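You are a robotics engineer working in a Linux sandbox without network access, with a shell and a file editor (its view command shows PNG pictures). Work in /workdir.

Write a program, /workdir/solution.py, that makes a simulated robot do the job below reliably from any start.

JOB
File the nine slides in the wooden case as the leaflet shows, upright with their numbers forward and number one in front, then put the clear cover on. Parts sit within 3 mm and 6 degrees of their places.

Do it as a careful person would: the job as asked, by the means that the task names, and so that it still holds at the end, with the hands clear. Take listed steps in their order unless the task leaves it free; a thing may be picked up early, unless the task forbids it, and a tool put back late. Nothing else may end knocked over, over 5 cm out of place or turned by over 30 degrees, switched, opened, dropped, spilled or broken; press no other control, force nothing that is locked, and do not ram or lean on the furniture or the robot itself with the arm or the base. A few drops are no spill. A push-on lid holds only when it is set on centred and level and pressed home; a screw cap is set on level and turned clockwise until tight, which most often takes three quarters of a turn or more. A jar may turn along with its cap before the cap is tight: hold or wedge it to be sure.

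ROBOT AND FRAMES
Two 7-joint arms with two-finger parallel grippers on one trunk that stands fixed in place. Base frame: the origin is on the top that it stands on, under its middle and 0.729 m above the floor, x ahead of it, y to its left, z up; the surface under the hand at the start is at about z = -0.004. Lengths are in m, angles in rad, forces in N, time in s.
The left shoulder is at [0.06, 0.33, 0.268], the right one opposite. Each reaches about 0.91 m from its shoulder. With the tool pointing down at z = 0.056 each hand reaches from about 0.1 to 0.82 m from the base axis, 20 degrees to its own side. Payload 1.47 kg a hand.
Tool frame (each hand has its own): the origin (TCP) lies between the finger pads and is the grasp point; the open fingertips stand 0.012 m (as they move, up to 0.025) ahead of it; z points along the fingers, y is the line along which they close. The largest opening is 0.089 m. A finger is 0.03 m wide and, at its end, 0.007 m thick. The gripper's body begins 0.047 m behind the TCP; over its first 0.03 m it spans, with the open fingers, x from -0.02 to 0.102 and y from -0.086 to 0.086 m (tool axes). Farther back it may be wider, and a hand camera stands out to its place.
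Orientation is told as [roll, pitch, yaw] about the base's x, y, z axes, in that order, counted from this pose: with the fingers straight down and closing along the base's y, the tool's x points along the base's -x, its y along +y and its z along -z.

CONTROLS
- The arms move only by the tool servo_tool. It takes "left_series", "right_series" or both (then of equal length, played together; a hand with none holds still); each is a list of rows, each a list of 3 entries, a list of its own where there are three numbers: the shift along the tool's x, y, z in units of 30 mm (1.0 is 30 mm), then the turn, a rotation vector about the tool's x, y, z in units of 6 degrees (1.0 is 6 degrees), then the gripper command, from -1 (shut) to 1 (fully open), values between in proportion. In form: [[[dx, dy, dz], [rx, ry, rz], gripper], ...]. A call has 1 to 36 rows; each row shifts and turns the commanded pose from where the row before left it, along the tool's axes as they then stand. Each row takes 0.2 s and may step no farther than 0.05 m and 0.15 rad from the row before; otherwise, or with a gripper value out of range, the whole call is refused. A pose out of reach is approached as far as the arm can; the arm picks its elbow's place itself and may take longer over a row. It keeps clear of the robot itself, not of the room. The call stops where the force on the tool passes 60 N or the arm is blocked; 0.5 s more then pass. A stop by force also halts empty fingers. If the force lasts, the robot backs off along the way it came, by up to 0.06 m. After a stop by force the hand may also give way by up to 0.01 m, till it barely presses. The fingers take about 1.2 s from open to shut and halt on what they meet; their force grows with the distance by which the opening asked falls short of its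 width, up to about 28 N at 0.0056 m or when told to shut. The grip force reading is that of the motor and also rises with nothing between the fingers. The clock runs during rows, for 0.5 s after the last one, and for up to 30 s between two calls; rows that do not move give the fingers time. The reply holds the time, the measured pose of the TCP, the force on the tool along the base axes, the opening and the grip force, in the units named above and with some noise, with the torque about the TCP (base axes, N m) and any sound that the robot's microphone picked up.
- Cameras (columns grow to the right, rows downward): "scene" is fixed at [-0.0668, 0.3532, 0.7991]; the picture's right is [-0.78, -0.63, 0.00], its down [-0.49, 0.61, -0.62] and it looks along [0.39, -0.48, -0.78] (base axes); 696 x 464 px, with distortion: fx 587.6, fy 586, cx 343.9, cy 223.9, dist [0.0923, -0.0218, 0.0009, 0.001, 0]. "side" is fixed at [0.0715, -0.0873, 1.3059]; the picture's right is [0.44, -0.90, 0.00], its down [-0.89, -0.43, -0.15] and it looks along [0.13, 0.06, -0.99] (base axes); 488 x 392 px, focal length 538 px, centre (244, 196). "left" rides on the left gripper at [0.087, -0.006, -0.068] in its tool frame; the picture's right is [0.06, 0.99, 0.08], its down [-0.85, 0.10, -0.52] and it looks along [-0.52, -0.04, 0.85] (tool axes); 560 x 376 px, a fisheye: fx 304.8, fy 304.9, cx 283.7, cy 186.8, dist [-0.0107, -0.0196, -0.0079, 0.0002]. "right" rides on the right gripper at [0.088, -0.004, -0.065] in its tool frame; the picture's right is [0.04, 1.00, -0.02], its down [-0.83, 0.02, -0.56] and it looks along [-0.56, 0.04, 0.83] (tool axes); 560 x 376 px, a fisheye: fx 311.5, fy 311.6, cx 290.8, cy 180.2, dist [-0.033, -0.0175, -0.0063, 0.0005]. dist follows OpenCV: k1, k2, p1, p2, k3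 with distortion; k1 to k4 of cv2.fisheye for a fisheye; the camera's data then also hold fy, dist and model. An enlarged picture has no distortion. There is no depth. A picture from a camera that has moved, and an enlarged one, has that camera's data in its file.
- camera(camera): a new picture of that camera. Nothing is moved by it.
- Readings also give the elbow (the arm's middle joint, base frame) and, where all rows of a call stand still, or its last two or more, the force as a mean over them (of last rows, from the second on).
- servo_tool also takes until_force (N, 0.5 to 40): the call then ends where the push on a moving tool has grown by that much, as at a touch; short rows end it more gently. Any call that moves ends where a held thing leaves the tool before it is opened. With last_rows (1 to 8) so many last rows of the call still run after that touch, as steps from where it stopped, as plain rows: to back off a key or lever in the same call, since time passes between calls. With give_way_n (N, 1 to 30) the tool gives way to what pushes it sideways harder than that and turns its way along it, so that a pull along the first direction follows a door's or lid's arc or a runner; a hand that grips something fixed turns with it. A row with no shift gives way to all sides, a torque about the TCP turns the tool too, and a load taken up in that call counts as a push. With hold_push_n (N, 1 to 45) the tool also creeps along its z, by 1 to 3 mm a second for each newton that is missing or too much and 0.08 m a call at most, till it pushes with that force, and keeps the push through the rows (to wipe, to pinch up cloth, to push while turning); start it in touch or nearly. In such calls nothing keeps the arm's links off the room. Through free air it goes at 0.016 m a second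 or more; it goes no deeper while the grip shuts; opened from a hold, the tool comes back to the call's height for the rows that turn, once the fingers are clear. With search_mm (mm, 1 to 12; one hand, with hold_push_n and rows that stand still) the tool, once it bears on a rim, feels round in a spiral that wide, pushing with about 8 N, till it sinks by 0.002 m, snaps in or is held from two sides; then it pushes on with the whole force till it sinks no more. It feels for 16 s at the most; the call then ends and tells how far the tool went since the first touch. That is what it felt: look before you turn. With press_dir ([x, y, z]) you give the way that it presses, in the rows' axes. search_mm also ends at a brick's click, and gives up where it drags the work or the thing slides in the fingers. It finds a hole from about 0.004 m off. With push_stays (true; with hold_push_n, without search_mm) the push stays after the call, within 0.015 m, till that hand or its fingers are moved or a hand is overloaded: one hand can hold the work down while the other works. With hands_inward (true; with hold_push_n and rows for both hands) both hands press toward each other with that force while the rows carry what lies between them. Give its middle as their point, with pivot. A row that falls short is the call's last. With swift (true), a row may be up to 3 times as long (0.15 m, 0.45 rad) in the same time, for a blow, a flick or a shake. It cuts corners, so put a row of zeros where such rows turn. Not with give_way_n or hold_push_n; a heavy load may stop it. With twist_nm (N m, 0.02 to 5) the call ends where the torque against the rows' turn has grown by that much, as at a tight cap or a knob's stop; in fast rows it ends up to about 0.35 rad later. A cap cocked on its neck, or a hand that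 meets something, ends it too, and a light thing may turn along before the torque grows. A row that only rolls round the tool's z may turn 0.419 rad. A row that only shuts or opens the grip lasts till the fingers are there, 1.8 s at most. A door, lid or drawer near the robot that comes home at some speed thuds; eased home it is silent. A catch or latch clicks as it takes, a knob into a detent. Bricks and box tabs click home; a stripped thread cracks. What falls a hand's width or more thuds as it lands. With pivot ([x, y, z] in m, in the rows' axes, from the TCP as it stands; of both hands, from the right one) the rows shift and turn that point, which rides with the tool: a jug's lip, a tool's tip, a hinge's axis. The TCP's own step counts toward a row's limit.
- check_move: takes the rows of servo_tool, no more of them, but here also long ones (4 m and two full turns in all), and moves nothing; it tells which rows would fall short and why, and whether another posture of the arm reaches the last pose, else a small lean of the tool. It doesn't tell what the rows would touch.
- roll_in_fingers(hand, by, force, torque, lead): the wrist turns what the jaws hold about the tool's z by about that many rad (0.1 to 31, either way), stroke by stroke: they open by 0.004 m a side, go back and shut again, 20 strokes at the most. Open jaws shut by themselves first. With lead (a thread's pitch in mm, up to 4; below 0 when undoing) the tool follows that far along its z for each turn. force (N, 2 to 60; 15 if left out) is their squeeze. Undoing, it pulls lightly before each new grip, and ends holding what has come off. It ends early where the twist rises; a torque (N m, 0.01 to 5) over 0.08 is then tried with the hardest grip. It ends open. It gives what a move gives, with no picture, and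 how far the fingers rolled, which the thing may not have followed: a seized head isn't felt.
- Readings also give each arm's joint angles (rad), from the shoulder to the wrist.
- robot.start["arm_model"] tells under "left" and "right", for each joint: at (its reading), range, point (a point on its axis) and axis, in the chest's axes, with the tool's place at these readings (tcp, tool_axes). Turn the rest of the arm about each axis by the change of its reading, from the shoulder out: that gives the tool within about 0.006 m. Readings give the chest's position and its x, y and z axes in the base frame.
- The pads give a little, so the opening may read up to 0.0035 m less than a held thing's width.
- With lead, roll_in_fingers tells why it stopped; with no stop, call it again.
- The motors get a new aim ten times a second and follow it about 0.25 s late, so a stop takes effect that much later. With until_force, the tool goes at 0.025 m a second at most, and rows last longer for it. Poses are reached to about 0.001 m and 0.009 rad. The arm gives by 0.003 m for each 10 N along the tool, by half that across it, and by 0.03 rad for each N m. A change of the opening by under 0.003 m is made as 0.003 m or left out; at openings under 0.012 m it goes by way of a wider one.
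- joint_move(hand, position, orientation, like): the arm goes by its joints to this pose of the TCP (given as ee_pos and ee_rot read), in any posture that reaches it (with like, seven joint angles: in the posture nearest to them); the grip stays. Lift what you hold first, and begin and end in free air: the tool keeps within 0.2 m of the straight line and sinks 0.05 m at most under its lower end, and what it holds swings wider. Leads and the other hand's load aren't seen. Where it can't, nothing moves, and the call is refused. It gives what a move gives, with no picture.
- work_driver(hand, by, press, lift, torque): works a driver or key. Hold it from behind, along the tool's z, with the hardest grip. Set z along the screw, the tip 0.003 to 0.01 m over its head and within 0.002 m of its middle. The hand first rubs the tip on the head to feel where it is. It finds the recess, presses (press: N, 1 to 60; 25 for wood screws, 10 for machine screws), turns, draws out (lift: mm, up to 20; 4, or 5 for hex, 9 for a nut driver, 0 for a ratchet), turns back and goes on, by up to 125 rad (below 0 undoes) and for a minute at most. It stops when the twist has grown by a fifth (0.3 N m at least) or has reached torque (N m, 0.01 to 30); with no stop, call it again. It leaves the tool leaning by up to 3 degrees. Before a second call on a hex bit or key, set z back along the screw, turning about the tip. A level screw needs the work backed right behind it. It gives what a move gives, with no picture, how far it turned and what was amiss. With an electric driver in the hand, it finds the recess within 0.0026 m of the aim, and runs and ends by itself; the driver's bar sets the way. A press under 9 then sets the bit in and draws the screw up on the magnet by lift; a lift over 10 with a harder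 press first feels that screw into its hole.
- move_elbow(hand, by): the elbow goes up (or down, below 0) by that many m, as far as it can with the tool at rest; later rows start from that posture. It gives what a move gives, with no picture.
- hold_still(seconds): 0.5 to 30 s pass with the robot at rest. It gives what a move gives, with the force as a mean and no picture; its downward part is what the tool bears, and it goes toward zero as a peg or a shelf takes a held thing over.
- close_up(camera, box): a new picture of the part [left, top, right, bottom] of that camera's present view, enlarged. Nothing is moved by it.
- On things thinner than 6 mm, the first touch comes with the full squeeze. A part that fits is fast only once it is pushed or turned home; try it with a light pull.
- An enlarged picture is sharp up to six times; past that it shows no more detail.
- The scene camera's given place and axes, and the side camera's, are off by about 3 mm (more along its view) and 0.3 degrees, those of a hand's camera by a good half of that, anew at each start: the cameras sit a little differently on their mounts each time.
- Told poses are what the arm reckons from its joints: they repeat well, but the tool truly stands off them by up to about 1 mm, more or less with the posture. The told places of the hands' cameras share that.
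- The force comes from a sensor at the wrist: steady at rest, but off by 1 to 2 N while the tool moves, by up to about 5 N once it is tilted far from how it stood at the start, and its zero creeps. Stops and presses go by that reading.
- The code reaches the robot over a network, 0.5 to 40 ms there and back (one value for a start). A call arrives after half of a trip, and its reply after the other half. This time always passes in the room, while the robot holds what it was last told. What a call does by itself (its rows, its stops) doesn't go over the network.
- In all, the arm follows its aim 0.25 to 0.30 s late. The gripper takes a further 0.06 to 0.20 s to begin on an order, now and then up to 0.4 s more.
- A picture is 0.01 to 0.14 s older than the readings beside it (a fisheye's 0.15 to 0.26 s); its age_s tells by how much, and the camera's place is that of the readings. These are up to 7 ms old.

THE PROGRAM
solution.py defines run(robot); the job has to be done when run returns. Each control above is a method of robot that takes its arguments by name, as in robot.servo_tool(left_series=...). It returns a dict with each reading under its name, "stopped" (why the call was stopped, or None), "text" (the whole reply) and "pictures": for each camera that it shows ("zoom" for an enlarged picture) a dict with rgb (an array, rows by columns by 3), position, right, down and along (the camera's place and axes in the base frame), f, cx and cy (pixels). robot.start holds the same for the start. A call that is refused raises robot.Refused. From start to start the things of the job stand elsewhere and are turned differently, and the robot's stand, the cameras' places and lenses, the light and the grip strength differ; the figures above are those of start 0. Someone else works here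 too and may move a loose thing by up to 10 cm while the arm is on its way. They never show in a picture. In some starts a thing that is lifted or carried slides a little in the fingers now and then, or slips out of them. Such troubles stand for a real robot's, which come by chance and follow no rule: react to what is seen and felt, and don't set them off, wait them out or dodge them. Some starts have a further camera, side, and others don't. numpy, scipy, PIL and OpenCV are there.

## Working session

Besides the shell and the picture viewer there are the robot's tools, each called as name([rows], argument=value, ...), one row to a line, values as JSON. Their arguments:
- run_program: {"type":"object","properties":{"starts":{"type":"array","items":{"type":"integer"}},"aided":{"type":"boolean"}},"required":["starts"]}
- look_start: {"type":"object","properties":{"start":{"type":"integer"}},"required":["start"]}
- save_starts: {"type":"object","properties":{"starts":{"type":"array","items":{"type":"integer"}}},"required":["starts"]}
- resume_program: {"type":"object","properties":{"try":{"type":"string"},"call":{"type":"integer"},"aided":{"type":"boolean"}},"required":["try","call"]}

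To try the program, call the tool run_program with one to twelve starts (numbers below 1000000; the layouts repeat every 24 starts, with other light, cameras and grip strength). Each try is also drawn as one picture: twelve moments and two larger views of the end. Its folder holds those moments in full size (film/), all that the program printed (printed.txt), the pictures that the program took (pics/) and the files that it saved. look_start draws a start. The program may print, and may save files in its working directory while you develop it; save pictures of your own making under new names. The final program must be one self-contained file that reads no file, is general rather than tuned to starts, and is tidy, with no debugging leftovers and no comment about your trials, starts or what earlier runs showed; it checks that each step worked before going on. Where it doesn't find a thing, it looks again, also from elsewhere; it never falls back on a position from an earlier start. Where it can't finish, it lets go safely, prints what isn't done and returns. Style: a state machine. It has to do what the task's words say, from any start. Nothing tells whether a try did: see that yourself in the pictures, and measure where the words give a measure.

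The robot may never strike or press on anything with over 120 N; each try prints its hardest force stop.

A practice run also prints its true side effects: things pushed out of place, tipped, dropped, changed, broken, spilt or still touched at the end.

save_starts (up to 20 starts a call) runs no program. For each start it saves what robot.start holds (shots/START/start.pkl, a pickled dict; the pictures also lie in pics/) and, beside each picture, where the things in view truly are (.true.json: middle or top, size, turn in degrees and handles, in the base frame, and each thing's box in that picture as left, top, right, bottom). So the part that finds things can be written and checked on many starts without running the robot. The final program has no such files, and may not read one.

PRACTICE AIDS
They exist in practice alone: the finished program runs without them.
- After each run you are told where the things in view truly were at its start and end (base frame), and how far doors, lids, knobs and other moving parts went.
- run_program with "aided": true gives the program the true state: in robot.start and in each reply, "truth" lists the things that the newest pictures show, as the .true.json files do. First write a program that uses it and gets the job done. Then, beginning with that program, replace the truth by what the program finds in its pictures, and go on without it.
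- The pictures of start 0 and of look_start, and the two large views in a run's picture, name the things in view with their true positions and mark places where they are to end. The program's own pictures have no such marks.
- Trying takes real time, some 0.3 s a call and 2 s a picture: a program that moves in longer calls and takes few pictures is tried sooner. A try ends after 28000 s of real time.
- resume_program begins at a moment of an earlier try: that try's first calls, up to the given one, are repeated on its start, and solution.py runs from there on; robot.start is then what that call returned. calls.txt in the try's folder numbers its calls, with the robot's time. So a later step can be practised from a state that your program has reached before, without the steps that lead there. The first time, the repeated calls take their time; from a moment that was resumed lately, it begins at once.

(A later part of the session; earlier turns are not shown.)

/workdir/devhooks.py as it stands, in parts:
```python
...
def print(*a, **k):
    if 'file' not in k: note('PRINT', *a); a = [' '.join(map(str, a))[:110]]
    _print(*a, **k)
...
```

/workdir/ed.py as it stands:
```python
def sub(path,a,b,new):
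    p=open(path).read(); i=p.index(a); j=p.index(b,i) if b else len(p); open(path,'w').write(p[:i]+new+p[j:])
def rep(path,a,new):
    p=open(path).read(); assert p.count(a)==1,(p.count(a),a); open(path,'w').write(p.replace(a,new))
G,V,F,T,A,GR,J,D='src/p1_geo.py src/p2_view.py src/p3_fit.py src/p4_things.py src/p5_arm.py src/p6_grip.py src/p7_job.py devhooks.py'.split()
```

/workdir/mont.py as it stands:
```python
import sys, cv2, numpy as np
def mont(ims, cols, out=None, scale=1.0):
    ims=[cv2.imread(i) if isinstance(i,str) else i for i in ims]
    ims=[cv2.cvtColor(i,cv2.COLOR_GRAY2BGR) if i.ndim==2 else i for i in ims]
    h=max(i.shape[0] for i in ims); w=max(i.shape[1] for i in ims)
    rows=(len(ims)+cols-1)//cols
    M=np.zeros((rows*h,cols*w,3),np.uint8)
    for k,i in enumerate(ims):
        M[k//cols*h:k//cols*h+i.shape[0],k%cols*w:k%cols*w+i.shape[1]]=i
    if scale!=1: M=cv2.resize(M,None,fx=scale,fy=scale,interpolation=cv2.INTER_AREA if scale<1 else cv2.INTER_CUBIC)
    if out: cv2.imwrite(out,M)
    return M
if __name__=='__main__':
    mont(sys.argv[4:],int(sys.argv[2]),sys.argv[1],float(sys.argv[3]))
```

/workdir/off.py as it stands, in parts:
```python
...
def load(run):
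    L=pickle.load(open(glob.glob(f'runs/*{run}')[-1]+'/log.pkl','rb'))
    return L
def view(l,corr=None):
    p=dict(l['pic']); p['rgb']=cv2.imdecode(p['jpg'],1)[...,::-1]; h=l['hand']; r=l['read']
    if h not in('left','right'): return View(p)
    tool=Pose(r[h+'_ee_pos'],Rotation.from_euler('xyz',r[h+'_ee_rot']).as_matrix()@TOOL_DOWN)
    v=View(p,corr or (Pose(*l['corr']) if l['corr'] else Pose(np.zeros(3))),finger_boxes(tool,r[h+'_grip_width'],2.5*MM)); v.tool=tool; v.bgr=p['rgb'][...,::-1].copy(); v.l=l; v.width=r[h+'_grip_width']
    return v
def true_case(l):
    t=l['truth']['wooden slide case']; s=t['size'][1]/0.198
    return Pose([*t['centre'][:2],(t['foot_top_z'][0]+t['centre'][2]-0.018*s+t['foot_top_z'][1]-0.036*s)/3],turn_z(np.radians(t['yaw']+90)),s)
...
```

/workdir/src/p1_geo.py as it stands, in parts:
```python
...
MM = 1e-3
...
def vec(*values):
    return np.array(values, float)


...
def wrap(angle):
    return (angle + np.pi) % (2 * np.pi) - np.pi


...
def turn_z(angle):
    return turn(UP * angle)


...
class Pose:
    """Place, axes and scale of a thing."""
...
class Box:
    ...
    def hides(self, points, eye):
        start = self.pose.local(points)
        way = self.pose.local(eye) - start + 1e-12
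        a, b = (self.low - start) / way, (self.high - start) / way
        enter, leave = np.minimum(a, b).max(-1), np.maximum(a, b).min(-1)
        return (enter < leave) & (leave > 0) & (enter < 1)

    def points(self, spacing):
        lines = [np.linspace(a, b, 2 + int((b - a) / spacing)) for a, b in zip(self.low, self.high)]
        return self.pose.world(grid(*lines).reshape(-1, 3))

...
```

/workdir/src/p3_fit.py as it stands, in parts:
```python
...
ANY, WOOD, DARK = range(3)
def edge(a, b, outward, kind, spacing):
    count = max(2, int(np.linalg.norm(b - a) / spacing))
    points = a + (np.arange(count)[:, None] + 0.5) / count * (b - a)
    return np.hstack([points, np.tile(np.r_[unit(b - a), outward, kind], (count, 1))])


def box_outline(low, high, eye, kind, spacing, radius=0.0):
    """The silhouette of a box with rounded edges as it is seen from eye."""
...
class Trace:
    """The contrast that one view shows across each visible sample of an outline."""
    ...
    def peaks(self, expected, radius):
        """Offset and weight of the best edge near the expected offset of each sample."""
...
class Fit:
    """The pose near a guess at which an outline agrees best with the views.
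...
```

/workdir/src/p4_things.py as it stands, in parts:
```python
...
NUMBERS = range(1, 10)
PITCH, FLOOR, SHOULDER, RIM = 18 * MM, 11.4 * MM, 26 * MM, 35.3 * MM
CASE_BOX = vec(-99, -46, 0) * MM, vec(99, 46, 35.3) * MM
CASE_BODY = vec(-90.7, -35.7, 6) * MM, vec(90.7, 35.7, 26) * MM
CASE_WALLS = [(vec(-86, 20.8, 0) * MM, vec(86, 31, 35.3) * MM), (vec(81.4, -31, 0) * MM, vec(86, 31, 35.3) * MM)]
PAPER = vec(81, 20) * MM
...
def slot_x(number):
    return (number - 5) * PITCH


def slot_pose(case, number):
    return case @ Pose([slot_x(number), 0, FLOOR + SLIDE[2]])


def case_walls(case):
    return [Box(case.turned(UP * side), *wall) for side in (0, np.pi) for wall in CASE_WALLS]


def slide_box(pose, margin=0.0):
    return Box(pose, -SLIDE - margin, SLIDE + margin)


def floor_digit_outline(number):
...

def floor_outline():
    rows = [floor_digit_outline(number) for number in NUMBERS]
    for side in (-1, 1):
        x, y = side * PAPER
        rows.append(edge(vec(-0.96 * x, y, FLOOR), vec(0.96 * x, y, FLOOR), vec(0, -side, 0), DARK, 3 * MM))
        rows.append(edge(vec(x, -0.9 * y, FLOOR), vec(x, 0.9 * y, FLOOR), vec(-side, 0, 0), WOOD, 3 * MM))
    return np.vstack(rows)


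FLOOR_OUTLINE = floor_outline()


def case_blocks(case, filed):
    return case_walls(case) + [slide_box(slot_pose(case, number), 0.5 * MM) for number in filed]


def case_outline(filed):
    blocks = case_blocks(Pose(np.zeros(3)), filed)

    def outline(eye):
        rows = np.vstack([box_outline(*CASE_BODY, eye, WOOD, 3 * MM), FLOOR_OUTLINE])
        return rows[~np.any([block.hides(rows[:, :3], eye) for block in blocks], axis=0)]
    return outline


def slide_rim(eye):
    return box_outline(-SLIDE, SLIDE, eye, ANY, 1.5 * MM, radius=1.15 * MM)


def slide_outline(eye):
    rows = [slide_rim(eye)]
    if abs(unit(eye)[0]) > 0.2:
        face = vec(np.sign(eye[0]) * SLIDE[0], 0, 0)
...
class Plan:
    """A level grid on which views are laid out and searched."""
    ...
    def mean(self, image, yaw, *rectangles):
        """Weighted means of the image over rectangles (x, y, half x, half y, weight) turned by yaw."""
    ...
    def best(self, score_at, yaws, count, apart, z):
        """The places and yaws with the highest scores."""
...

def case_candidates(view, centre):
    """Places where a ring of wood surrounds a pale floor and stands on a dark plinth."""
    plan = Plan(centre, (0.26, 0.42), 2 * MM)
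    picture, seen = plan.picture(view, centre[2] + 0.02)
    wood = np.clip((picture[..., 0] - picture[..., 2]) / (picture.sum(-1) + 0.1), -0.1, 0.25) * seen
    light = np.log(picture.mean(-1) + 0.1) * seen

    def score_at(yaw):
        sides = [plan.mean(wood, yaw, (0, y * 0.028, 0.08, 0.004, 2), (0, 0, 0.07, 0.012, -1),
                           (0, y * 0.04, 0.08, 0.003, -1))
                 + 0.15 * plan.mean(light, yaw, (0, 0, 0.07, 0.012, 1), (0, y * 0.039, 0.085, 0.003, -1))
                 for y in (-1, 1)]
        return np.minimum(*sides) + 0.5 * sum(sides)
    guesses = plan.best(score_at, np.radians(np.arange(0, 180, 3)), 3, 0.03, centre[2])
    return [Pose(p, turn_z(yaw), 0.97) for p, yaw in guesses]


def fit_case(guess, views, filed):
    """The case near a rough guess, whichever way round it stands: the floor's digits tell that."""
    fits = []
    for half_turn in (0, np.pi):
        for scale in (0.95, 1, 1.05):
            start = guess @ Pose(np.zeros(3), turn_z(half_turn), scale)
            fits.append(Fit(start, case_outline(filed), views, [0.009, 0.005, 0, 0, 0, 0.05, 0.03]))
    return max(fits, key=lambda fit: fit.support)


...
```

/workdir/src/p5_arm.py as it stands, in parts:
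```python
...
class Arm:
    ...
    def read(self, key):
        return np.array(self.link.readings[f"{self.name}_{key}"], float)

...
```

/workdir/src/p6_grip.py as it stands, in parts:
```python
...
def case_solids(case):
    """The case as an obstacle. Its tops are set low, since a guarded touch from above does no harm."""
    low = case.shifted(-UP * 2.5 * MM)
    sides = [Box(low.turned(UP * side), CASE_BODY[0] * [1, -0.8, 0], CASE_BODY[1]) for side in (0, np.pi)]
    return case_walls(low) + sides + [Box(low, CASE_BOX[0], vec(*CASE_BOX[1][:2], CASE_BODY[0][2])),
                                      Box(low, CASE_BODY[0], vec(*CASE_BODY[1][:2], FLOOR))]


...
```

```bash
cd /workdir && n=runs/013_start2/notes.txt; awk '/== take_slide/{f=1} f' $n | grep -vE "stopped|text" | cut -c1-150 | head -64; echo; awk '/^\[172\]/{f=1} /^\[241\]/{f=0} f' runs/013_start1/notes.txt | grep -vE "stopped|text" | cut -c1-170
```

```text
[97] == take_slide  t=131 left
[97] plan left -0.043 room 12.905 w 0.003 [ 0.    0.   31.05] lean 0.004 yaw 1.556
[106] fit [0.75, 0.75, 0.77] 0.732 seen 1.0 teal(0.7 -0.6 0.4 | -0.0)
[110] at grip [-0.21 -0.65 -0.04] [ 2.85 -1.07  2.1 ] 0.0
[111] shut 0.003
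[113] == recover  t=149 left
[115] == read_slide  t=151 left
[115] plan left -0.044 room 33.799 w 0.003 [ 0.    0.   31.05] lean 0.003 yaw 1.419
[118] fit [0.8] 0.732 seen 1.0 orange(0.7 -0.4 1.0 | -179.7)
[118] label 6 [0.96 0.8 ]
[118] == read_slide  t=155 left
[118] plan left -0.034 room 33.967 w 0.003 [ 0.    0.   31.05] lean 0.01 yaw 1.456
[121] fit [0.76] 0.614 seen 1.0 blue(-0.1 -0.4 -0.5 | -179.7)
[121] label 3 [0.93 0.79]
[121] == read_slide  t=158 left
[121] plan left 0.104 room 25.67 w 0.003 [ 0.    0.   31.05] lean 0.002 yaw -1.571
[126] fit [0.81] 0.782 seen 1.0 green(0.4 -0.8 -0.0 | 0.5)
[129] fit [0.81, 0.77] 0.749 seen 1.0 green(0.3 -0.9 -0.2 | 0.6)
[129] == read_slide  t=169 left
[129] plan left 0.106 room 25.798 w 0.003 [ 0.    0.   31.05] lean 0.004 yaw -1.69
[132] fit [0.75] 0.624 seen 1.0 black(-0.4 -0.7 -0.6 | -179.5)
[132] label 7 [0.96 0.64]
[132] == read_slide  t=172 left
[132] plan right -0.048 room 33.685 w 0.003 [ 0.    0.   31.05] lean 0.001 yaw -1.484
[137] fit [0.92] 0.91 seen 1.0 pink(0.5 0.5 0.8 | -0.0)
[140] fit [0.88, 0.82] 0.821 seen 1.0 pink(0.4 0.3 0.5 | -0.1)
[140] label 8 [0.96 0.82]
[140] == take_slide  t=187 right
[140] plan left 0.109 room 24.874 w 0.003 [ 0.    0.   31.05] lean 0.006 yaw -1.561
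[153] fit [0.79, 0.78, 0.76] 0.747 seen 1.0 green(0.7 -0.4 0.7 | 0.5)
[158] at grip [ -0.31  -0.11 -18.13] [ -0.34   6.3  350.58] 18.132
[160] PRINT take_slide: the fingers did not get hold of it
[160] == recover  t=215 left
[162] == take_slide  t=217 left
[162] plan left 0.286 room 23.057 w 0.003 [  0.   -12.    31.05] lean 0.004 yaw -1.562
[171] fit [0.77, 0.75, 0.76] 0.718 seen 1.0 green(-0.0 -0.7 0.1 | 0.7) tilt 1/2
[176] at grip [  0.02   0.23 -19.03] [-28.44   9.32 500.52] 19.034
[178] PRINT take_slide: the fingers did not get hold of it
[178] == recover  t=232 left
[180] == take_slide  t=234 left
[180] plan left 0.318 room 24.902 w 0.003 [ 0.   12.   31.05] lean 0.025 yaw -1.576
[189] fit [0.19, 0.19, 0.1] 0.158 seen 1.0 green(20.6 1.5 11.5 | 6.1) tilt 1/90
[191] == survey  t=249 right [ 0.2  -0.31  0.  ]
[204] slide 0.8 0.782 seen 1.0 black(1.0 0.1 -0.8 | -179.8)
[204] slide 0.782 0.73 seen 1.0 pink(0.9 0.1 0.4 | 0.2)
[204] slide 0.781 0.762 seen 1.0 green(0.0 -0.1 0.5 | 76.4) tilt 90/90
[204] slide 0.526 0.422 seen 1.0 black(-1.9 -1.2 -22.8 | -0.5) tilt 90/0
[204] slide 0.43 0.41 seen 1.0 pink(-2.4 -15.4 -21.9 | -3.2) tilt 47/0
[204] cover 0.903 err(0.7 -0.4 -0.4 | -0.2) tilt 0.0/0
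[204] == read_slide  t=268 right
[204] plan left 0.726 room 10.708 w 0.049 [-21.75  -0.     0.  ] lean 0.017 yaw -1.666
[211] fit [0.79] 0.776 seen 1.0 green(-1.2 -0.9 0.8 | -28.8) tilt 91/90
[214] fit [0.76, 0.75] 0.752 seen 1.0 green(-0.8 -0.8 1.2 | -24.4) tilt 91/90
[214] == read_slide  t=292 left
[214] plan left 2.788 room -1.474 w 0.003 [  0.   -31.05   0.  ] lean 0.16 yaw -1.703
[214] plan left 0.984 room 3.682 w 0.049 [  0.   -31.75   0.  ] lean 0.16 yaw -0.132
[219] fit [0.32] 0.287 seen 0.994 black(-0.4 0.4 -24.1 | 0.5) tilt 89/0
[219] == take_slide  t=302 left
[219] plan left 1.517 room 11.433 w 0.049 [-21.75  -0.     0.  ] lean 0.012 yaw -1.662
[230] fit [0.8, 0.79, 0.79] 0.796 seen 1.0 green(-1.2 -1.0 0.7 | -31.5) tilt 91/90
[234] at grip [-0.32  0.11 -9.1 ] [  7.5    4.26 541.91] -4.0
[235] shut 0.0
[237] PRINT take_slide: the fingers did not get hold of it
[237] == recover  t=331 left

[172] == recover  t=231 left
[174] == read_slide  t=234 left
[174] plan left -0.048 room 28.838 w 0.003 [ 0.    0.   30.63] lean 0.001 yaw 1.743
[177] fit [0.84] 0.836 seen 1.0 orange(0.0 -0.2 0.4 | -0.2)
[177] label 6 [0.94 0.79]
[177] == read_slide  t=238 left
[177] plan left -0.046 room 11.752 w 0.003 [ 0.    0.   30.63] lean 0.002 yaw 1.397
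[180] fit [0.79] 0.731 seen 1.0 yellow(0.8 0.3 0.6 | 0.1)
[180] label 2 [0.93 0.72]
[180] == read_slide  t=240 left
[180] plan left -0.047 room 8.205 w 0.003 [ 0.    0.   30.63] lean 0.002 yaw 1.627
[183] fit [0.87] 0.844 seen 1.0 white(0.7 -0.3 1.0 | -179.8)
[183] label 8 [0.38 0.37]
[186] fit [0.82, 0.83] 0.817 seen 1.0 white(1.0 0.3 0.2 | -179.8)
[186] label 4 [0.96 0.56]
[186] == read_slide  t=246 left
[186] plan left -0.048 room 33.056 w 0.003 [ 0.    0.   30.63] lean 0.001 yaw 1.718
[189] fit [0.87] 0.847 seen 1.0 green(0.3 -0.1 0.2 | -179.9)
[189] label 5 [0.94 0.83]
[189] == survey  t=249 left [0.24 0.07 0.  ]
[202] slide 0.956 0.0 seen 0.211 pink(0.2 -0.7 0.9 | -0.3) tilt 178/1
[202] slide 0.747 0.572 seen 0.128 teal(-0.4 -0.4 -1.6 | 1.4) tilt 103/0
[202] slide 0.745 0.678 seen 1.0 red(0.7 0.4 0.2 | 0.2)
[202] slide 0.744 0.627 seen 1.0 black(0.6 0.1 0.8 | 48.9) tilt 89/90
[202] slide 0.734 0.677 seen 1.0 green(0.4 -0.5 1.0 | -180.0)
[202] slide 0.734 0.734 seen 1.0 white(0.9 0.0 0.7 | 0.0)
[202] slide 0.725 0.712 seen 1.0 orange(0.1 -0.4 0.6 | 0.1)
[202] slide 0.716 0.706 seen 1.0 yellow(0.9 0.4 0.6 | 0.1)
[202] slide 0.567 0.365 seen 0.868 black(-18.0 -104.7 -10.0 | -2.1) tilt 9/90
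[202] cover 0.407 err(54.4 115.4 3.7 | -87.5) tilt 0.0/0
[202] == read_slide  t=267 left
[202] plan left 0.58 room 7.672 w 0.048 [-21.87  -0.     0.  ] lean 0.02 yaw 1.626
[205] fit [0.84] 0.748 seen 1.0 black(0.8 0.6 -0.5 | -27.7) tilt 89/90
[205] label 7 [0.96 0.62]
[205] == take_slide  t=274 left
[205] plan left 1.365 room 7.664 w 0.048 [-21.87  -0.     0.  ] lean 0.01 yaw 1.627
[214] fit [0.8, 0.83, 0.82] 0.706 seen 1.0 black(0.6 0.2 0.3 | 160.9) tilt 91/90
[218] at grip [ 0.39 -0.57  3.17] [1.34 2.68 1.11] -4.0
[219] shut 0.048
[221] == insert_slide  t=296 left
[221] == hand_over  t=296 left
[221] meeting [ 0.33 -0.03  0.13] 0.048 [ 0.    0.   31.87] [ 0.78 -0.15 -0.01  2.61  1.46  0.53 -0.5 ] [ 0.57 -0.32 -0.    2.75  1.28  0.67 -2.05]
[229] fit [0.9, 0.83] 0.786 seen 0.348 black(-0.3 0.3 -0.4 | 0.1) tilt 44/44
[233] at grip [ 1.33  0.28 -0.3 ] [ 0.68 -3.04  2.28] 0.0
[234] shut 0.048
[236] == insert_slide  t=315 right
```

```bash
cd /workdir && cat > q.py <<'EOF'
exec(open('off.py').read())
L=load('013_start2')
for l in L:
    if 120<l['n']<235 and l['hand']=='left': r=l['read']; print(l['n'],l['tag'],r['left_ee_pos'],r['left_ee_rot'],r['left_joint angles'],r['left_elbow'])
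L=load('013_start1')
ims=[view(l).bgr for l in L if l['n'] in (426,481,472,227,229,226,593,461,430,433)]
mont(ims[:8],4,'v/a.png',0.7)
EOF
python3 q.py; grep text runs/013_start2/notes.txt | cut -c1-250 | head -5
```

```text
121 read_slide [0.2303, 0.0982, 0.0986] [0.0, 0.007, 2.157] [0.431, -0.473, 0.564, 2.845, 0.372, 0.731, -0.321] [-0.0369, 0.344, 0.5489]
126 read_slide [0.2043, -0.3083, 0.0953] [-0.007, 0.002, -2.269] [1.285, 0.778, 0.094, 1.299, -0.072, 1.075, 2.258] [0.1241, 0.0959, 0.44]
129 read_slide [0.189, -0.3086, 0.0953] [-0.002, 0.0, -2.063] [1.332, 0.759, 0.056, 1.332, -0.044, 1.052, 2.473] [0.114, 0.096, 0.4449]
132 read_slide [0.2527, -0.3122, 0.0957] [0.002, 0.002, -2.388] [1.216, 0.841, 0.101, 1.192, -0.086, 1.112, 2.077] [0.1429, 0.0911, 0.424]
147 take_slide [0.2044, -0.3083, 0.0962] [0.007, 0.005, -2.255] [1.025, 0.829, 0.492, 1.3, -0.408, 1.108, 2.449] [0.167, 0.1059, 0.4321]
150 take_slide [0.1898, -0.3084, 0.0963] [0.005, 0.005, -2.063] [1.065, 0.81, 0.457, 1.319, -0.375, 1.096, 2.648] [0.1579, 0.1052, 0.4359]
153 take_slide [0.1937, -0.3086, 0.0968] [0.004, 0.005, -1.912] [1.08, 0.808, 0.426, 1.311, -0.347, 1.098, 2.777] [0.1561, 0.104, 0.4358]
165 take_slide [0.2038, -0.3202, 0.0983] [0.002, 0.005, -2.262] [1.059, 0.874, 0.478, 1.208, -0.403, 1.152, 2.431] [0.1636, 0.096, 0.4199]
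168 take_slide [0.1931, -0.3208, 0.0982] [0.006, 0.0, -2.105] [1.086, 0.857, 0.45, 1.23, -0.377, 1.133, 2.594] [0.158, 0.0958, 0.424]
171 take_slide [0.1931, -0.3208, 0.0981] [0.005, 0.0, -2.096] [1.086, 0.857, 0.449, 1.23, -0.375, 1.133, 2.602] [0.157, 0.0959, 0.424]
183 take_slide [0.2069, -0.297, 0.0984] [-0.023, -0.021, -2.277] [1.0, 0.787, 0.476, 1.36, -0.342, 1.084, 2.381] [0.1701, 0.1142, 0.442]
186 take_slide [0.1852, -0.2967, 0.0982] [-0.021, -0.016, -1.979] [1.065, 0.75, 0.421, 1.403, -0.295, 1.051, 2.693] [0.1551, 0.114, 0.4502]
189 take_slide [0.1995, -0.2969, 0.0973] [-0.026, -0.006, -1.715] [1.068, 0.761, 0.389, 1.379, -0.274, 1.061, 2.92] [0.1571, 0.1121, 0.4469]
211 read_slide [0.1812, -0.3093, 0.0898] [-0.012, 0.012, -2.367] [1.222, 0.792, 0.239, 1.309, -0.195, 1.08, 2.264] [0.1321, 0.0961, 0.438]
214 read_slide [0.18, -0.3089, 0.0896] [-0.012, 0.012, -2.34] [1.227, 0.789, 0.234, 1.314, -0.19, 1.079, 2.288] [0.1309, 0.0959, 0.4379]
219 read_slide [0.2342, -0.3109, 0.0965] [0.096, -0.122, -0.836] [1.335, 0.757, 0.017, 1.347, -0.187, 0.986, -2.525] [0.1149, 0.0971, 0.4451]
224 take_slide [0.1814, -0.308, 0.0907] [0.009, 0.003, -2.362] [1.393, 0.75, -0.009, 1.36, -0.002, 1.026, 2.166] [0.1029, 0.0959, 0.446]
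227 take_slide [0.1814, -0.3079, 0.0907] [0.009, 0.003, -2.362] [1.393, 0.75, -0.009, 1.36, -0.002, 1.026, 2.166] [0.1029, 0.0959, 0.446]
230 take_slide [0.1816, -0.3079, 0.0905] [0.009, 0.002, -2.203] [1.412, 0.752, -0.038, 1.358, 0.023, 1.028, 2.311] [0.1001, 0.0951, 0.4461]
[127]    text: left hand out of reach, approached as far as the arm can: row 2 (row 2: the arm would meet the robot's body; short by 0.005 m and 0.07 rad)
[133]    text: left hand out of reach, approached as far as the arm can: row 5 (row 5: the arm is stretched; short by 0.011 m and 0.0 rad)
[148]    text: left hand out of reach, approached as far as the arm can: row 2 (row 2: the arm would meet the robot's body; short by 0.006 m and 0.07 rad)
[151]    text: left hand out of reach, approached as far as the arm can: row 2 (row 2: the arm would meet the robot's body; short by 0.003 m and 0.105 rad)
[154]    text: left hand out of reach, approached as far as the arm can: row 1 (row 1: the arm would meet the robot's body; short by 0.004 m and 0.122 rad)
```

View /workdir/v/a.png

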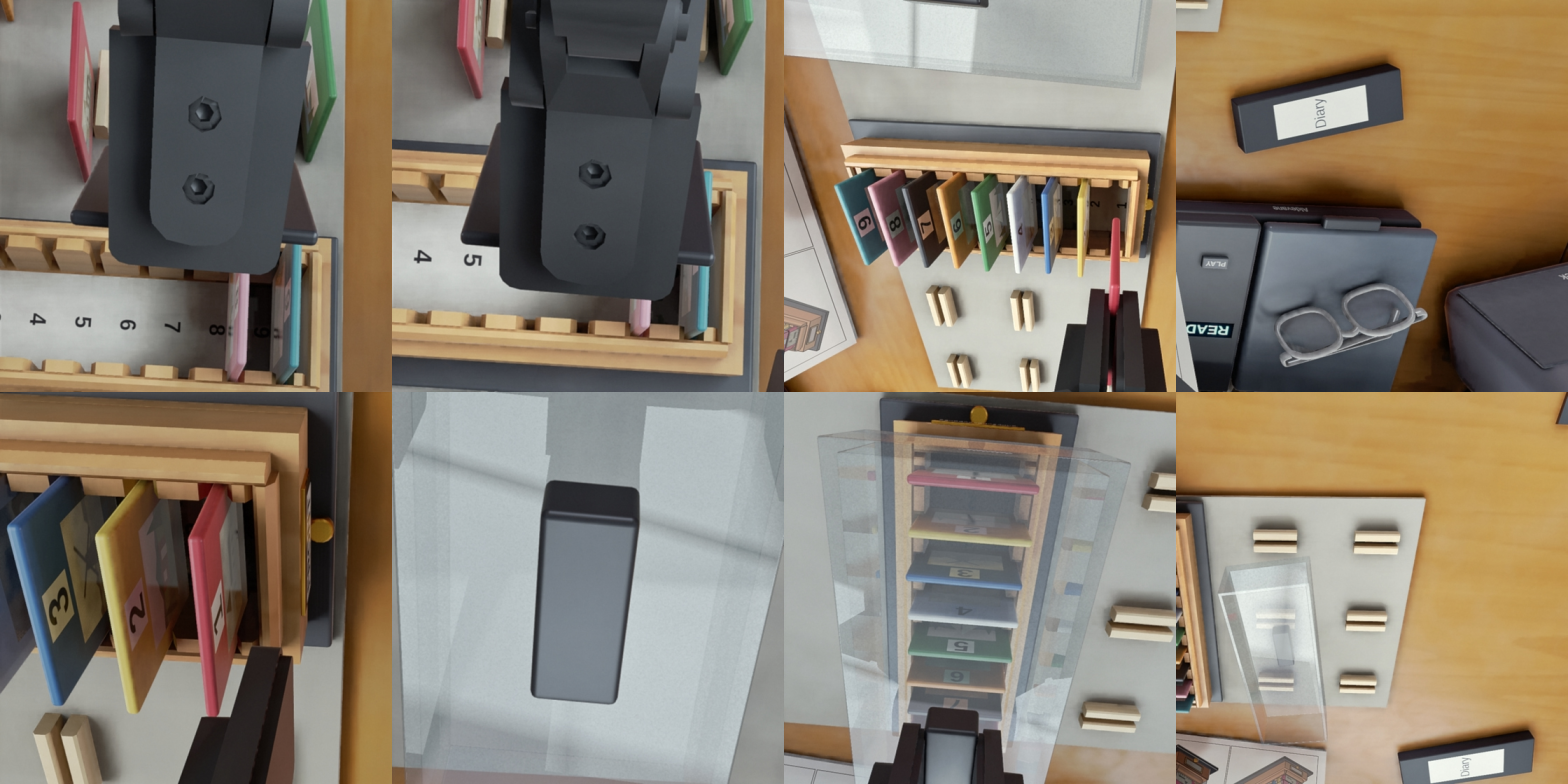

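```bash
cd /workdir && python3 - <<'EOF'
from ed import *
sub(T,'def floor_outline','def slide_rim','''def floor_outline():
    rows = [floor_digit_outline(number) for number in NUMBERS]
    for side in (-1, 1):
        x, y = side * PAPER
        rows.append(edge(vec(-0.96 * x, y, FLOOR), vec(0.96 * x, y, FLOOR), vec(0, -side, 0), DARK, 3 * MM))
        rows.append(edge(vec(x, -0.9 * y, FLOOR), vec(x, 0.9 * y, FLOOR), vec(-side, 0, 0), WOOD, 3 * MM))
    return np.vstack(rows)


FLOOR_OUTLINE = floor_outline()


def case_blocks(case, filed):
    return case_walls(case) + [slide_box(slot_pose(case, number), 0.5 * MM) for number in filed]


def case_outline(filed):
    """Plinth, wooden body, and as much of the printed floor as lies outside the filed slides' shade."""
    origin, floor = Pose(np.zeros(3)), FLOOR_OUTLINE
    blocks = case_blocks(origin, filed)
    for number in filed:
        floor = floor[np.abs(floor[:, 0] - slot_x(number)) > 0.7 * PITCH]

    def outline(eye):
        plinth = box_outline(*PLINTH, eye, DARK, 4 * MM)
        plinth = plinth[~Box(origin, *CASE_BODY).hides(plinth[:, :3], eye)]
        rows = np.vstack([plinth, box_outline(*CASE_BODY, eye, WOOD, 3 * MM), floor])
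        return rows[~np.any([block.hides(rows[:, :3], eye) for block in blocks], axis=0)]
    return outline


''')
rep(T,'CASE_BODY = ','PLINTH = vec(-99, -46, 0) * MM, vec(99, 46, 6) * MM\nCASE_BODY = ')
sub(T,'def case_candidates','def fit_case','''def case_candidates(view, centre, half, scale):
    """Places where a wooden box stands on a dark plinth."""
    plan, slopes = Plan(centre, np.add(half, 0.1), 2 * MM), []
    for z, weights in ((0.002, (-0.6, -0.6, -0.6)), (CASE_BODY[0][2], (1.5, 0, -1.5)), (CASE_BODY[1][2], (1.5, 0, -1.5))):
        picture, seen = plan.picture(view, centre[2] + z)
        slopes.append(np.stack(np.gradient(picture @ weights), -1) * (seen / (0.5 + picture.mean(-1)))[..., None])
    to_eye = (view.eye - plan.points(0))[..., :2]
    within = (np.abs(plan.points(0) - centre)[..., :2] < half).all(-1)

    def clear(drop):
        return cv2.dilate(np.maximum(drop, 0) / (np.abs(drop) + 0.06), np.ones((3, 3)))

    def score_at(yaw):
        sides = []
        for quarter in range(4):
            way, axis = yaw + quarter * np.pi / 2, quarter % 2
            outward = turn_z(way)[:2, 0]
            dark, near, far = (clear(-slope @ outward) for slope in slopes)
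            sides.append(sum(plan.mean(image, way, (box[1][axis] * scale, 0, MM, 0.9 * box[1][1 - axis] * scale, weight))
                             for image, box, weight in ((dark, PLINTH, 0.5), (np.where(to_eye @ outward > 0, near, far), CASE_BODY, 1))))
        return np.sqrt(np.maximum(sides, 0)).sum(0) * within
    guesses = plan.best(score_at, np.radians(np.arange(-90, 90, 3)), 4, 0.015, centre[2])
    return [Pose(p, turn_z(yaw), scale) for p, yaw in guesses]


''')
rep(GR,'Box(low, CASE_BOX[0], vec(*CASE_BOX[1][:2], CASE_BODY[0][2])),\n                                      ','Box(low, *PLINTH), ')
EOF
cat > t2.py <<'EOF'
exec(open('off.py').read())
note=lambda *a:None
N='red yellow blue white green orange black pink teal'.split()
def filed_of(l):
    C=true_case(l); return [k+1 for k,n in enumerate(N) if np.linalg.norm(l['truth'][n+' lecture slide']['centre']-slot_pose(C,k+1).p)<0.004]
res=[]
for run in ['013_start1','013_start2','009_start3','009_start6','007_start70','007_start36']:
    L=load(run)
    for l in L[2:]:
        if l['hand']=='scene': continue
        C=true_case(l); fd=filed_of(l)
        if l['pic'].get('model')=='fisheye':
            v=view(l); t=time.time(); cs=case_candidates(v,C.p+[0.03,-0.04,0],(0.13,0.2),0.96)
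            print(run,l['n'],l['tag'],len(fd),(v.eye-C.p).round(2),[int(np.linalg.norm(c.p-C.p)*1e3) for c in cs],round(np.degrees(wrap(2*(cs[0].yaw-C.yaw))/2)),'%.1fs'%(time.time()-t))
        elif l['tag'] in('calibrate','cal') :
            v=view(l); f=Fit(C,lambda e:(lambda r:r[r[:,2]>0.00601])(case_outline([])(e)),[v],[.005,.005,.005,0,0,.02,0]); 
            tr=Trace(v,f.pose,lambda e:(lambda r:r[(r[:,2]<0.00601)&(r[:,9]==DARK)])(case_outline([])(e)),np.linspace(-.003,.003,41))
            o,w=tr.peaks(np.zeros(len(tr.points)),0.002); res.append(np.c_[np.abs(tr.tangents[:,0])>.5,tr.points[:,2]>.003,o*1e3,w])
r=np.vstack(res)
for a in(0,1):
    for b in(0,1): m=(r[:,0]==a)&(r[:,1]==b); print('long' if a else 'end','top' if b else 'foot',m.sum(),m.any() and np.percentile(r[m,2],[20,50,80]),r[m,3].mean())
EOF
python3 t2.py; python3 - <<'EOF'
import json,glob,numpy as np
out=[]
for s in range(24):
    T={}
    for f in glob.glob(f'shots/{s}/pics/*.true.json'):
        for t in json.load(open(f))['things']: T[t['name']]=t
    for n,t in T.items():
        if n.endswith('lecture slide'):
            r=np.hypot(t['centre'][0]-.06,abs(t['centre'][1])-.33)
            if r<0.185: out.append((round(r,3),s,t['centre'][:2],t['yaw']))
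print(*sorted(out),sep='; ')
EOF
```

```text
013_start1 7 find_case 0 [-0.04  0.01  0.45] [2, 56, 94, 76] 1 2.3s
013_start1 431 find_case 8 [-0.04 -0.    0.45] [1, 60, 82, 56] 1 2.2s
013_start1 437 find_case 8 [-0.04 -0.12  0.45] [1, 56, 30, 60] 1 2.0s
013_start1 443 find_case 8 [-0.04  0.12  0.45] [0, 54, 20, 106] 1 2.0s
013_start1 484 find_case 9 [-0.04 -0.    0.45] [1, 60, 28, 261] -2 2.1s
013_start1 524 find_case 9 [-0.04 -0.    0.45] [1, 60, 260, 54] -2 2.0s
013_start1 530 find_case 9 [-0.04 -0.12  0.45] [1, 32, 54, 60] 1 2.0s
013_start1 536 find_case 9 [-0.04  0.12  0.45] [1, 32, 259, 176] 1 2.1s
013_start1 546 find_case 9 [-0.04 -0.    0.45] [2, 60, 260, 82] 1 2.1s
013_start1 552 find_case 9 [-0.04 -0.12  0.45] [1, 30, 54, 60] 1 2.1s
013_start1 558 find_case 9 [-0.04  0.12  0.45] [1, 32, 258, 176] 1 2.2s
013_start2 7 find_case 0 [-0.02  0.06  0.45] [2, 54, 107, 93] -2 2.1s
009_start3 7 find_case 0 [-0.04 -0.07  0.45] [1, 56, 96, 124] 1 2.1s
009_start3 227 after 3 [0.01 0.08 0.14] [0, 36, 30, 48] -2 2.1s
009_start3 230 after 4 [0.01 0.08 0.24] [2, 54, 104, 50] 1 2.1s
009_start6 9 find_case 0 [-0.03 -0.1   0.45] [2, 27, 72, 57] 0 2.0s
009_start6 113 after 1 [0.06 0.1  0.15] [30, 22, 3, 56] 0 1.9s
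009_start6 116 after 1 [0.06 0.1  0.25] [2, 32, 70, 100] 0 2.0s
007_start70 9 over 0 [-0.02  0.03  0.45] [5, 74, 54, 107] -1 2.1s
007_start70 250 cover 0 [-0.07 -0.14  0.17] [14, 59, 43, 70] 17 2.1s
007_start36 9 over 0 [-0.06  0.01  0.45] [2, 64, 64, 111] 0 2.1s
007_start36 252 cover 0 [-0.08 -0.12  0.17] [7, 119, 247, 59] 0 2.1s
end foot 65 [-1.45 -0.88 -0.7 ] 0.9316656983815707
end top 662 [-1.58 -1.2  -0.82] 0.7995761601518828
long foot 980 [-0.64 -0.54 -0.46] 0.9324237831393066
long top 2449 [-0.75 -0.67 -0.55] 0.9560460182855255
(np.float64(0.132), 16, [0.171, -0.258], 95.0); (np.float64(0.134), 4, [0.191, -0.303], 94.0); (np.float64(0.146), 2, [0.204, -0.308], -90.0); (np.float64(0.149), 21, [0.196, 0.27], -88.0); (np.float64(0.149), 22, [0.205, -0.297], 96.0); (np.float64(0.153), 20, [0.207, -0.288], 100.0); (np.float64(0.154), 14, [0.214, -0.323], -83.0); (np.float64(0.163), 10, [0.218, -0.291], 85.0); (np.float64(0.179), 20, [0.238, -0.31], 76.0)
```

```bash
cd /workdir && ls && wc -l src/*.py devhooks.py && cat build.sh ed.py && cat src/p1_geo.py src/p2_view.py
```

```text
build.sh
collect1.py
collect2.py
devhooks.py
ed.py
exp1.py
exp2.py
glyphs.txt
hist.py
lib0.py
m1.py
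m2.pkl
m2.py
m3.pkl
m3.py
m4.pkl
m4.py
m5.py
mont.py
off.py
pics
q.py
runs
shots
solution.py
src
start0
t1.py
t2.py
tik.py
v
  123 src/p1_geo.py
   81 src/p2_view.py
  139 src/p3_fit.py
  345 src/p4_things.py
  224 src/p5_arm.py
   66 src/p6_grip.py
  485 src/p7_job.py
   83 devhooks.py
 1546 total
#!/bin/bash
cd /workdir; python3 - "$1" <<'PY'
import glob,sys
s='\n\n\n'.join(open(f).read().strip('\n') for f in sorted(glob.glob('src/p*.py')))+'\n'
if sys.argv[1]!='final': s+='\n\n'+open('devhooks.py').read()
open('solution.py','w').write(s); compile(s,'solution.py','exec'); print(len(s.split('\n')),'lines')
PY
def sub(path,a,b,new):
    p=open(path).read(); i=p.index(a); j=p.index(b,i) if b else len(p); open(path,'w').write(p[:i]+new+p[j:])
def rep(path,a,new):
    p=open(path).read(); assert p.count(a)==1,(p.count(a),a); open(path,'w').write(p.replace(a,new))
G,V,F,T,A,GR,J,D='src/p1_geo.py src/p2_view.py src/p3_fit.py src/p4_things.py src/p5_arm.py src/p6_grip.py src/p7_job.py devhooks.py'.split()
"""Files nine lecture slides in their case, in the leaflet's order, and puts the cover on."""
import functools
import itertools

import cv2
import numpy as np
from scipy import ndimage
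from scipy.optimize import least_squares, linear_sum_assignment
from scipy.spatial.transform import Rotation

MM = 1e-3
UP = np.array([0.0, 0.0, 1.0])
TOOL_DOWN = np.diag([-1.0, 1.0, -1.0])


# ---------------------------------------------------------------- geometry

def vec(*values):
    return np.array(values, float)


def unit(v):
    return v / (np.linalg.norm(v, axis=-1, keepdims=True) + 1e-12)


def wrap(angle):
    return (angle + np.pi) % (2 * np.pi) - np.pi


def turn(rotvec):
    return cv2.Rodrigues(np.asarray(rotvec, float))[0]


def turn_z(angle):
    return turn(UP * angle)


def rotvec_of(matrix):
    return Rotation.from_matrix(matrix).as_rotvec()


def grid(first, second, third):
    return np.stack(np.meshgrid(first, second, third, indexing="ij"), -1).squeeze()


def corners(low, high, margin=0.0):
    return grid(*zip(np.subtract(low, margin), np.add(high, margin))).reshape(-1, 3)


class Pose:
    """Place, axes and scale of a thing."""

    def __init__(self, p, R=np.eye(3), scale=1.0):
        self.p, self.R, self.scale = np.array(p, float), np.array(R, float), scale

    def world(self, points):
        return np.asarray(points, float) @ self.R.T * self.scale + self.p

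    def local(self, points):
        return (np.asarray(points, float) - self.p) @ self.R / self.scale

    def __matmul__(self, other):
        return Pose(self.world(other.p), self.R @ other.R, self.scale * other.scale)

    def inverse(self):
        return Pose(self.local(np.zeros(3)), self.R.T, 1 / self.scale)

    def shifted(self, shift):
        return Pose(self.p + shift, self.R, self.scale)

    def at_height(self, z):
        return self.shifted(UP * (z - self.p[2]))

    def turned(self, rotvec):
        return Pose(self.p, self.R @ turn(rotvec), self.scale)

    def rigid(self):
        return Pose(self.p, self.R)

    def nudged(self, step):
        """The pose after a shift, a turn (both in its own axes) and a change of scale."""
        return Pose(self.p + self.R @ step[:3], self.R @ turn(step[3:6]), self.scale * (1 + step[6]))

    @property
    def yaw(self):
        return np.arctan2(self.R[1, 0], self.R[0, 0])


def tool_axes(yaw, pitch=0.0):
    return turn_z(yaw) @ turn([0, pitch, 0]) @ TOOL_DOWN


def lean_of(tool):
    return np.arccos(np.clip(-tool.R[2, 2], -1, 1))


def yaw_of(tool):
    """The tool's turn about the vertical once its lean is taken out."""
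    level = turn(-unit(np.cross(-UP, tool.R[:, 2])) * lean_of(tool)) @ tool.R @ TOOL_DOWN
    return np.arctan2(level[1, 0], level[0, 0])


class Box:
    def __init__(self, pose, low, high):
        self.pose, self.low, self.high = pose, np.array(low, float), np.array(high, float)

    def hides(self, points, eye):
        start = self.pose.local(points)
        way = self.pose.local(eye) - start + 1e-12
        a, b = (self.low - start) / way, (self.high - start) / way
        enter, leave = np.minimum(a, b).max(-1), np.maximum(a, b).min(-1)
        return (enter < leave) & (leave > 0) & (enter < 1)

    def points(self, spacing):
        lines = [np.linspace(a, b, 2 + int((b - a) / spacing)) for a, b in zip(self.low, self.high)]
        return self.pose.world(grid(*lines).reshape(-1, 3))

    def distance(self, points):
        q = self.pose.local(points)
        out = np.maximum(self.low - q, q - self.high)
        return (np.linalg.norm(np.maximum(out, 0), axis=-1) + np.minimum(out.max(-1), 0)) * self.pose.scale


# ---------------------------------------------------------------- pictures

def fingertip(opening):
    """How far the fingertips stand ahead of the TCP at this opening."""
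    return np.sqrt(0.055 ** 2 - (opening / 2 - 0.009) ** 2) - 0.030


def finger_boxes(tool, opening, margin=0.0):
    """Pad, bracket and links of both fingers."""
    tip, half = fingertip(opening), opening / 2
    parts = [(vec(-0.015, half, tip - 0.04), vec(0.015, half + 0.007, tip)),
             (vec(-0.01, half, tip - 0.04), vec(0.01, half + 0.014, tip - 0.0065)),
             (vec(-0.016, half, -0.05), vec(0.016, half + 0.018, tip - 0.035)),
             (vec(-0.016, half, -0.07), vec(0.016, half + 0.045, tip - 0.046))]
    return [Box(tool.turned(UP * side), low - margin, high + margin) for low, high in parts for side in (0, np.pi)]


def hand_boxes(tool, opening):
    """Fingers, body and camera."""
    return finger_boxes(tool, opening) + [Box(tool, [-0.04, -0.055, -0.2], [0.04, 0.055, -0.055]),
                                          Box(tool, [0, -0.035, -0.12], [0.105, 0.035, -0.045])]


class Lens:
    def __init__(self, picture):
        self.focal = vec(picture["f"], picture.get("fy", picture["f"]))
        self.centre = vec(picture["cx"], picture["cy"]) - 0.5
        self.size = np.array(picture["rgb"].shape[1::-1])
        self.model, self.dist = picture.get("model"), picture.get("dist")

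    def pixels(self, q):
        """Pixels of points given in the camera's frame."""
        r = np.hypot(q[..., 0], q[..., 1]) + 1e-12
        if self.model == "fisheye":
            t = np.arctan2(r, q[..., 2])
            t = t * np.polyval([*self.dist[::-1], 1], np.minimum(t * t, 1.5))
        else:
            t = r / np.maximum(q[..., 2], 1e-6)
            if self.dist is not None:
                t = t * np.polyval([self.dist[1], self.dist[0], 1], np.minimum(t * t, 1.5))
        return q[..., :2] * (t / r)[..., None] * self.focal + self.centre


def camera_pose(picture):
    u, _, v = np.linalg.svd(np.array([picture["right"], picture["down"], picture["along"]], float).T)
    return Pose(picture["position"], u @ v)


class View:
    """A picture with its camera's pose and the robot's parts that block it."""

    def __init__(self, picture, correction=Pose(np.zeros(3)), blocks=()):
        self.lens = Lens(picture)
        self.told = camera_pose(picture)
        self.pose = self.told @ correction
        self.image = cv2.GaussianBlur(np.asarray(picture["rgb"], np.float32) / 255, (0, 0), 0.6)
        self.blocks = list(blocks)

    @property
    def eye(self):
        return self.pose.p

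    def project(self, points):
        return self.lens.pixels(self.pose.local(points))

    def at(self, pixels):
        grid = np.clip(pixels, -9, 9999).astype(np.float32).reshape(len(pixels), -1, 2)
        colours = cv2.remap(self.image, grid, None, cv2.INTER_LINEAR, borderMode=cv2.BORDER_REPLICATE)
        return colours.reshape(*pixels.shape[:-1], 3)

    def colours(self, points):
        return self.at(self.project(points))

    def sees(self, points, blocks=()):
        pixels = self.project(points)
        seen = ((pixels > 2) & (pixels < self.lens.size - 3)).all(-1)
        for box in (*self.blocks, *blocks):
            seen &= ~box.hides(points, self.eye)
        return seen
```

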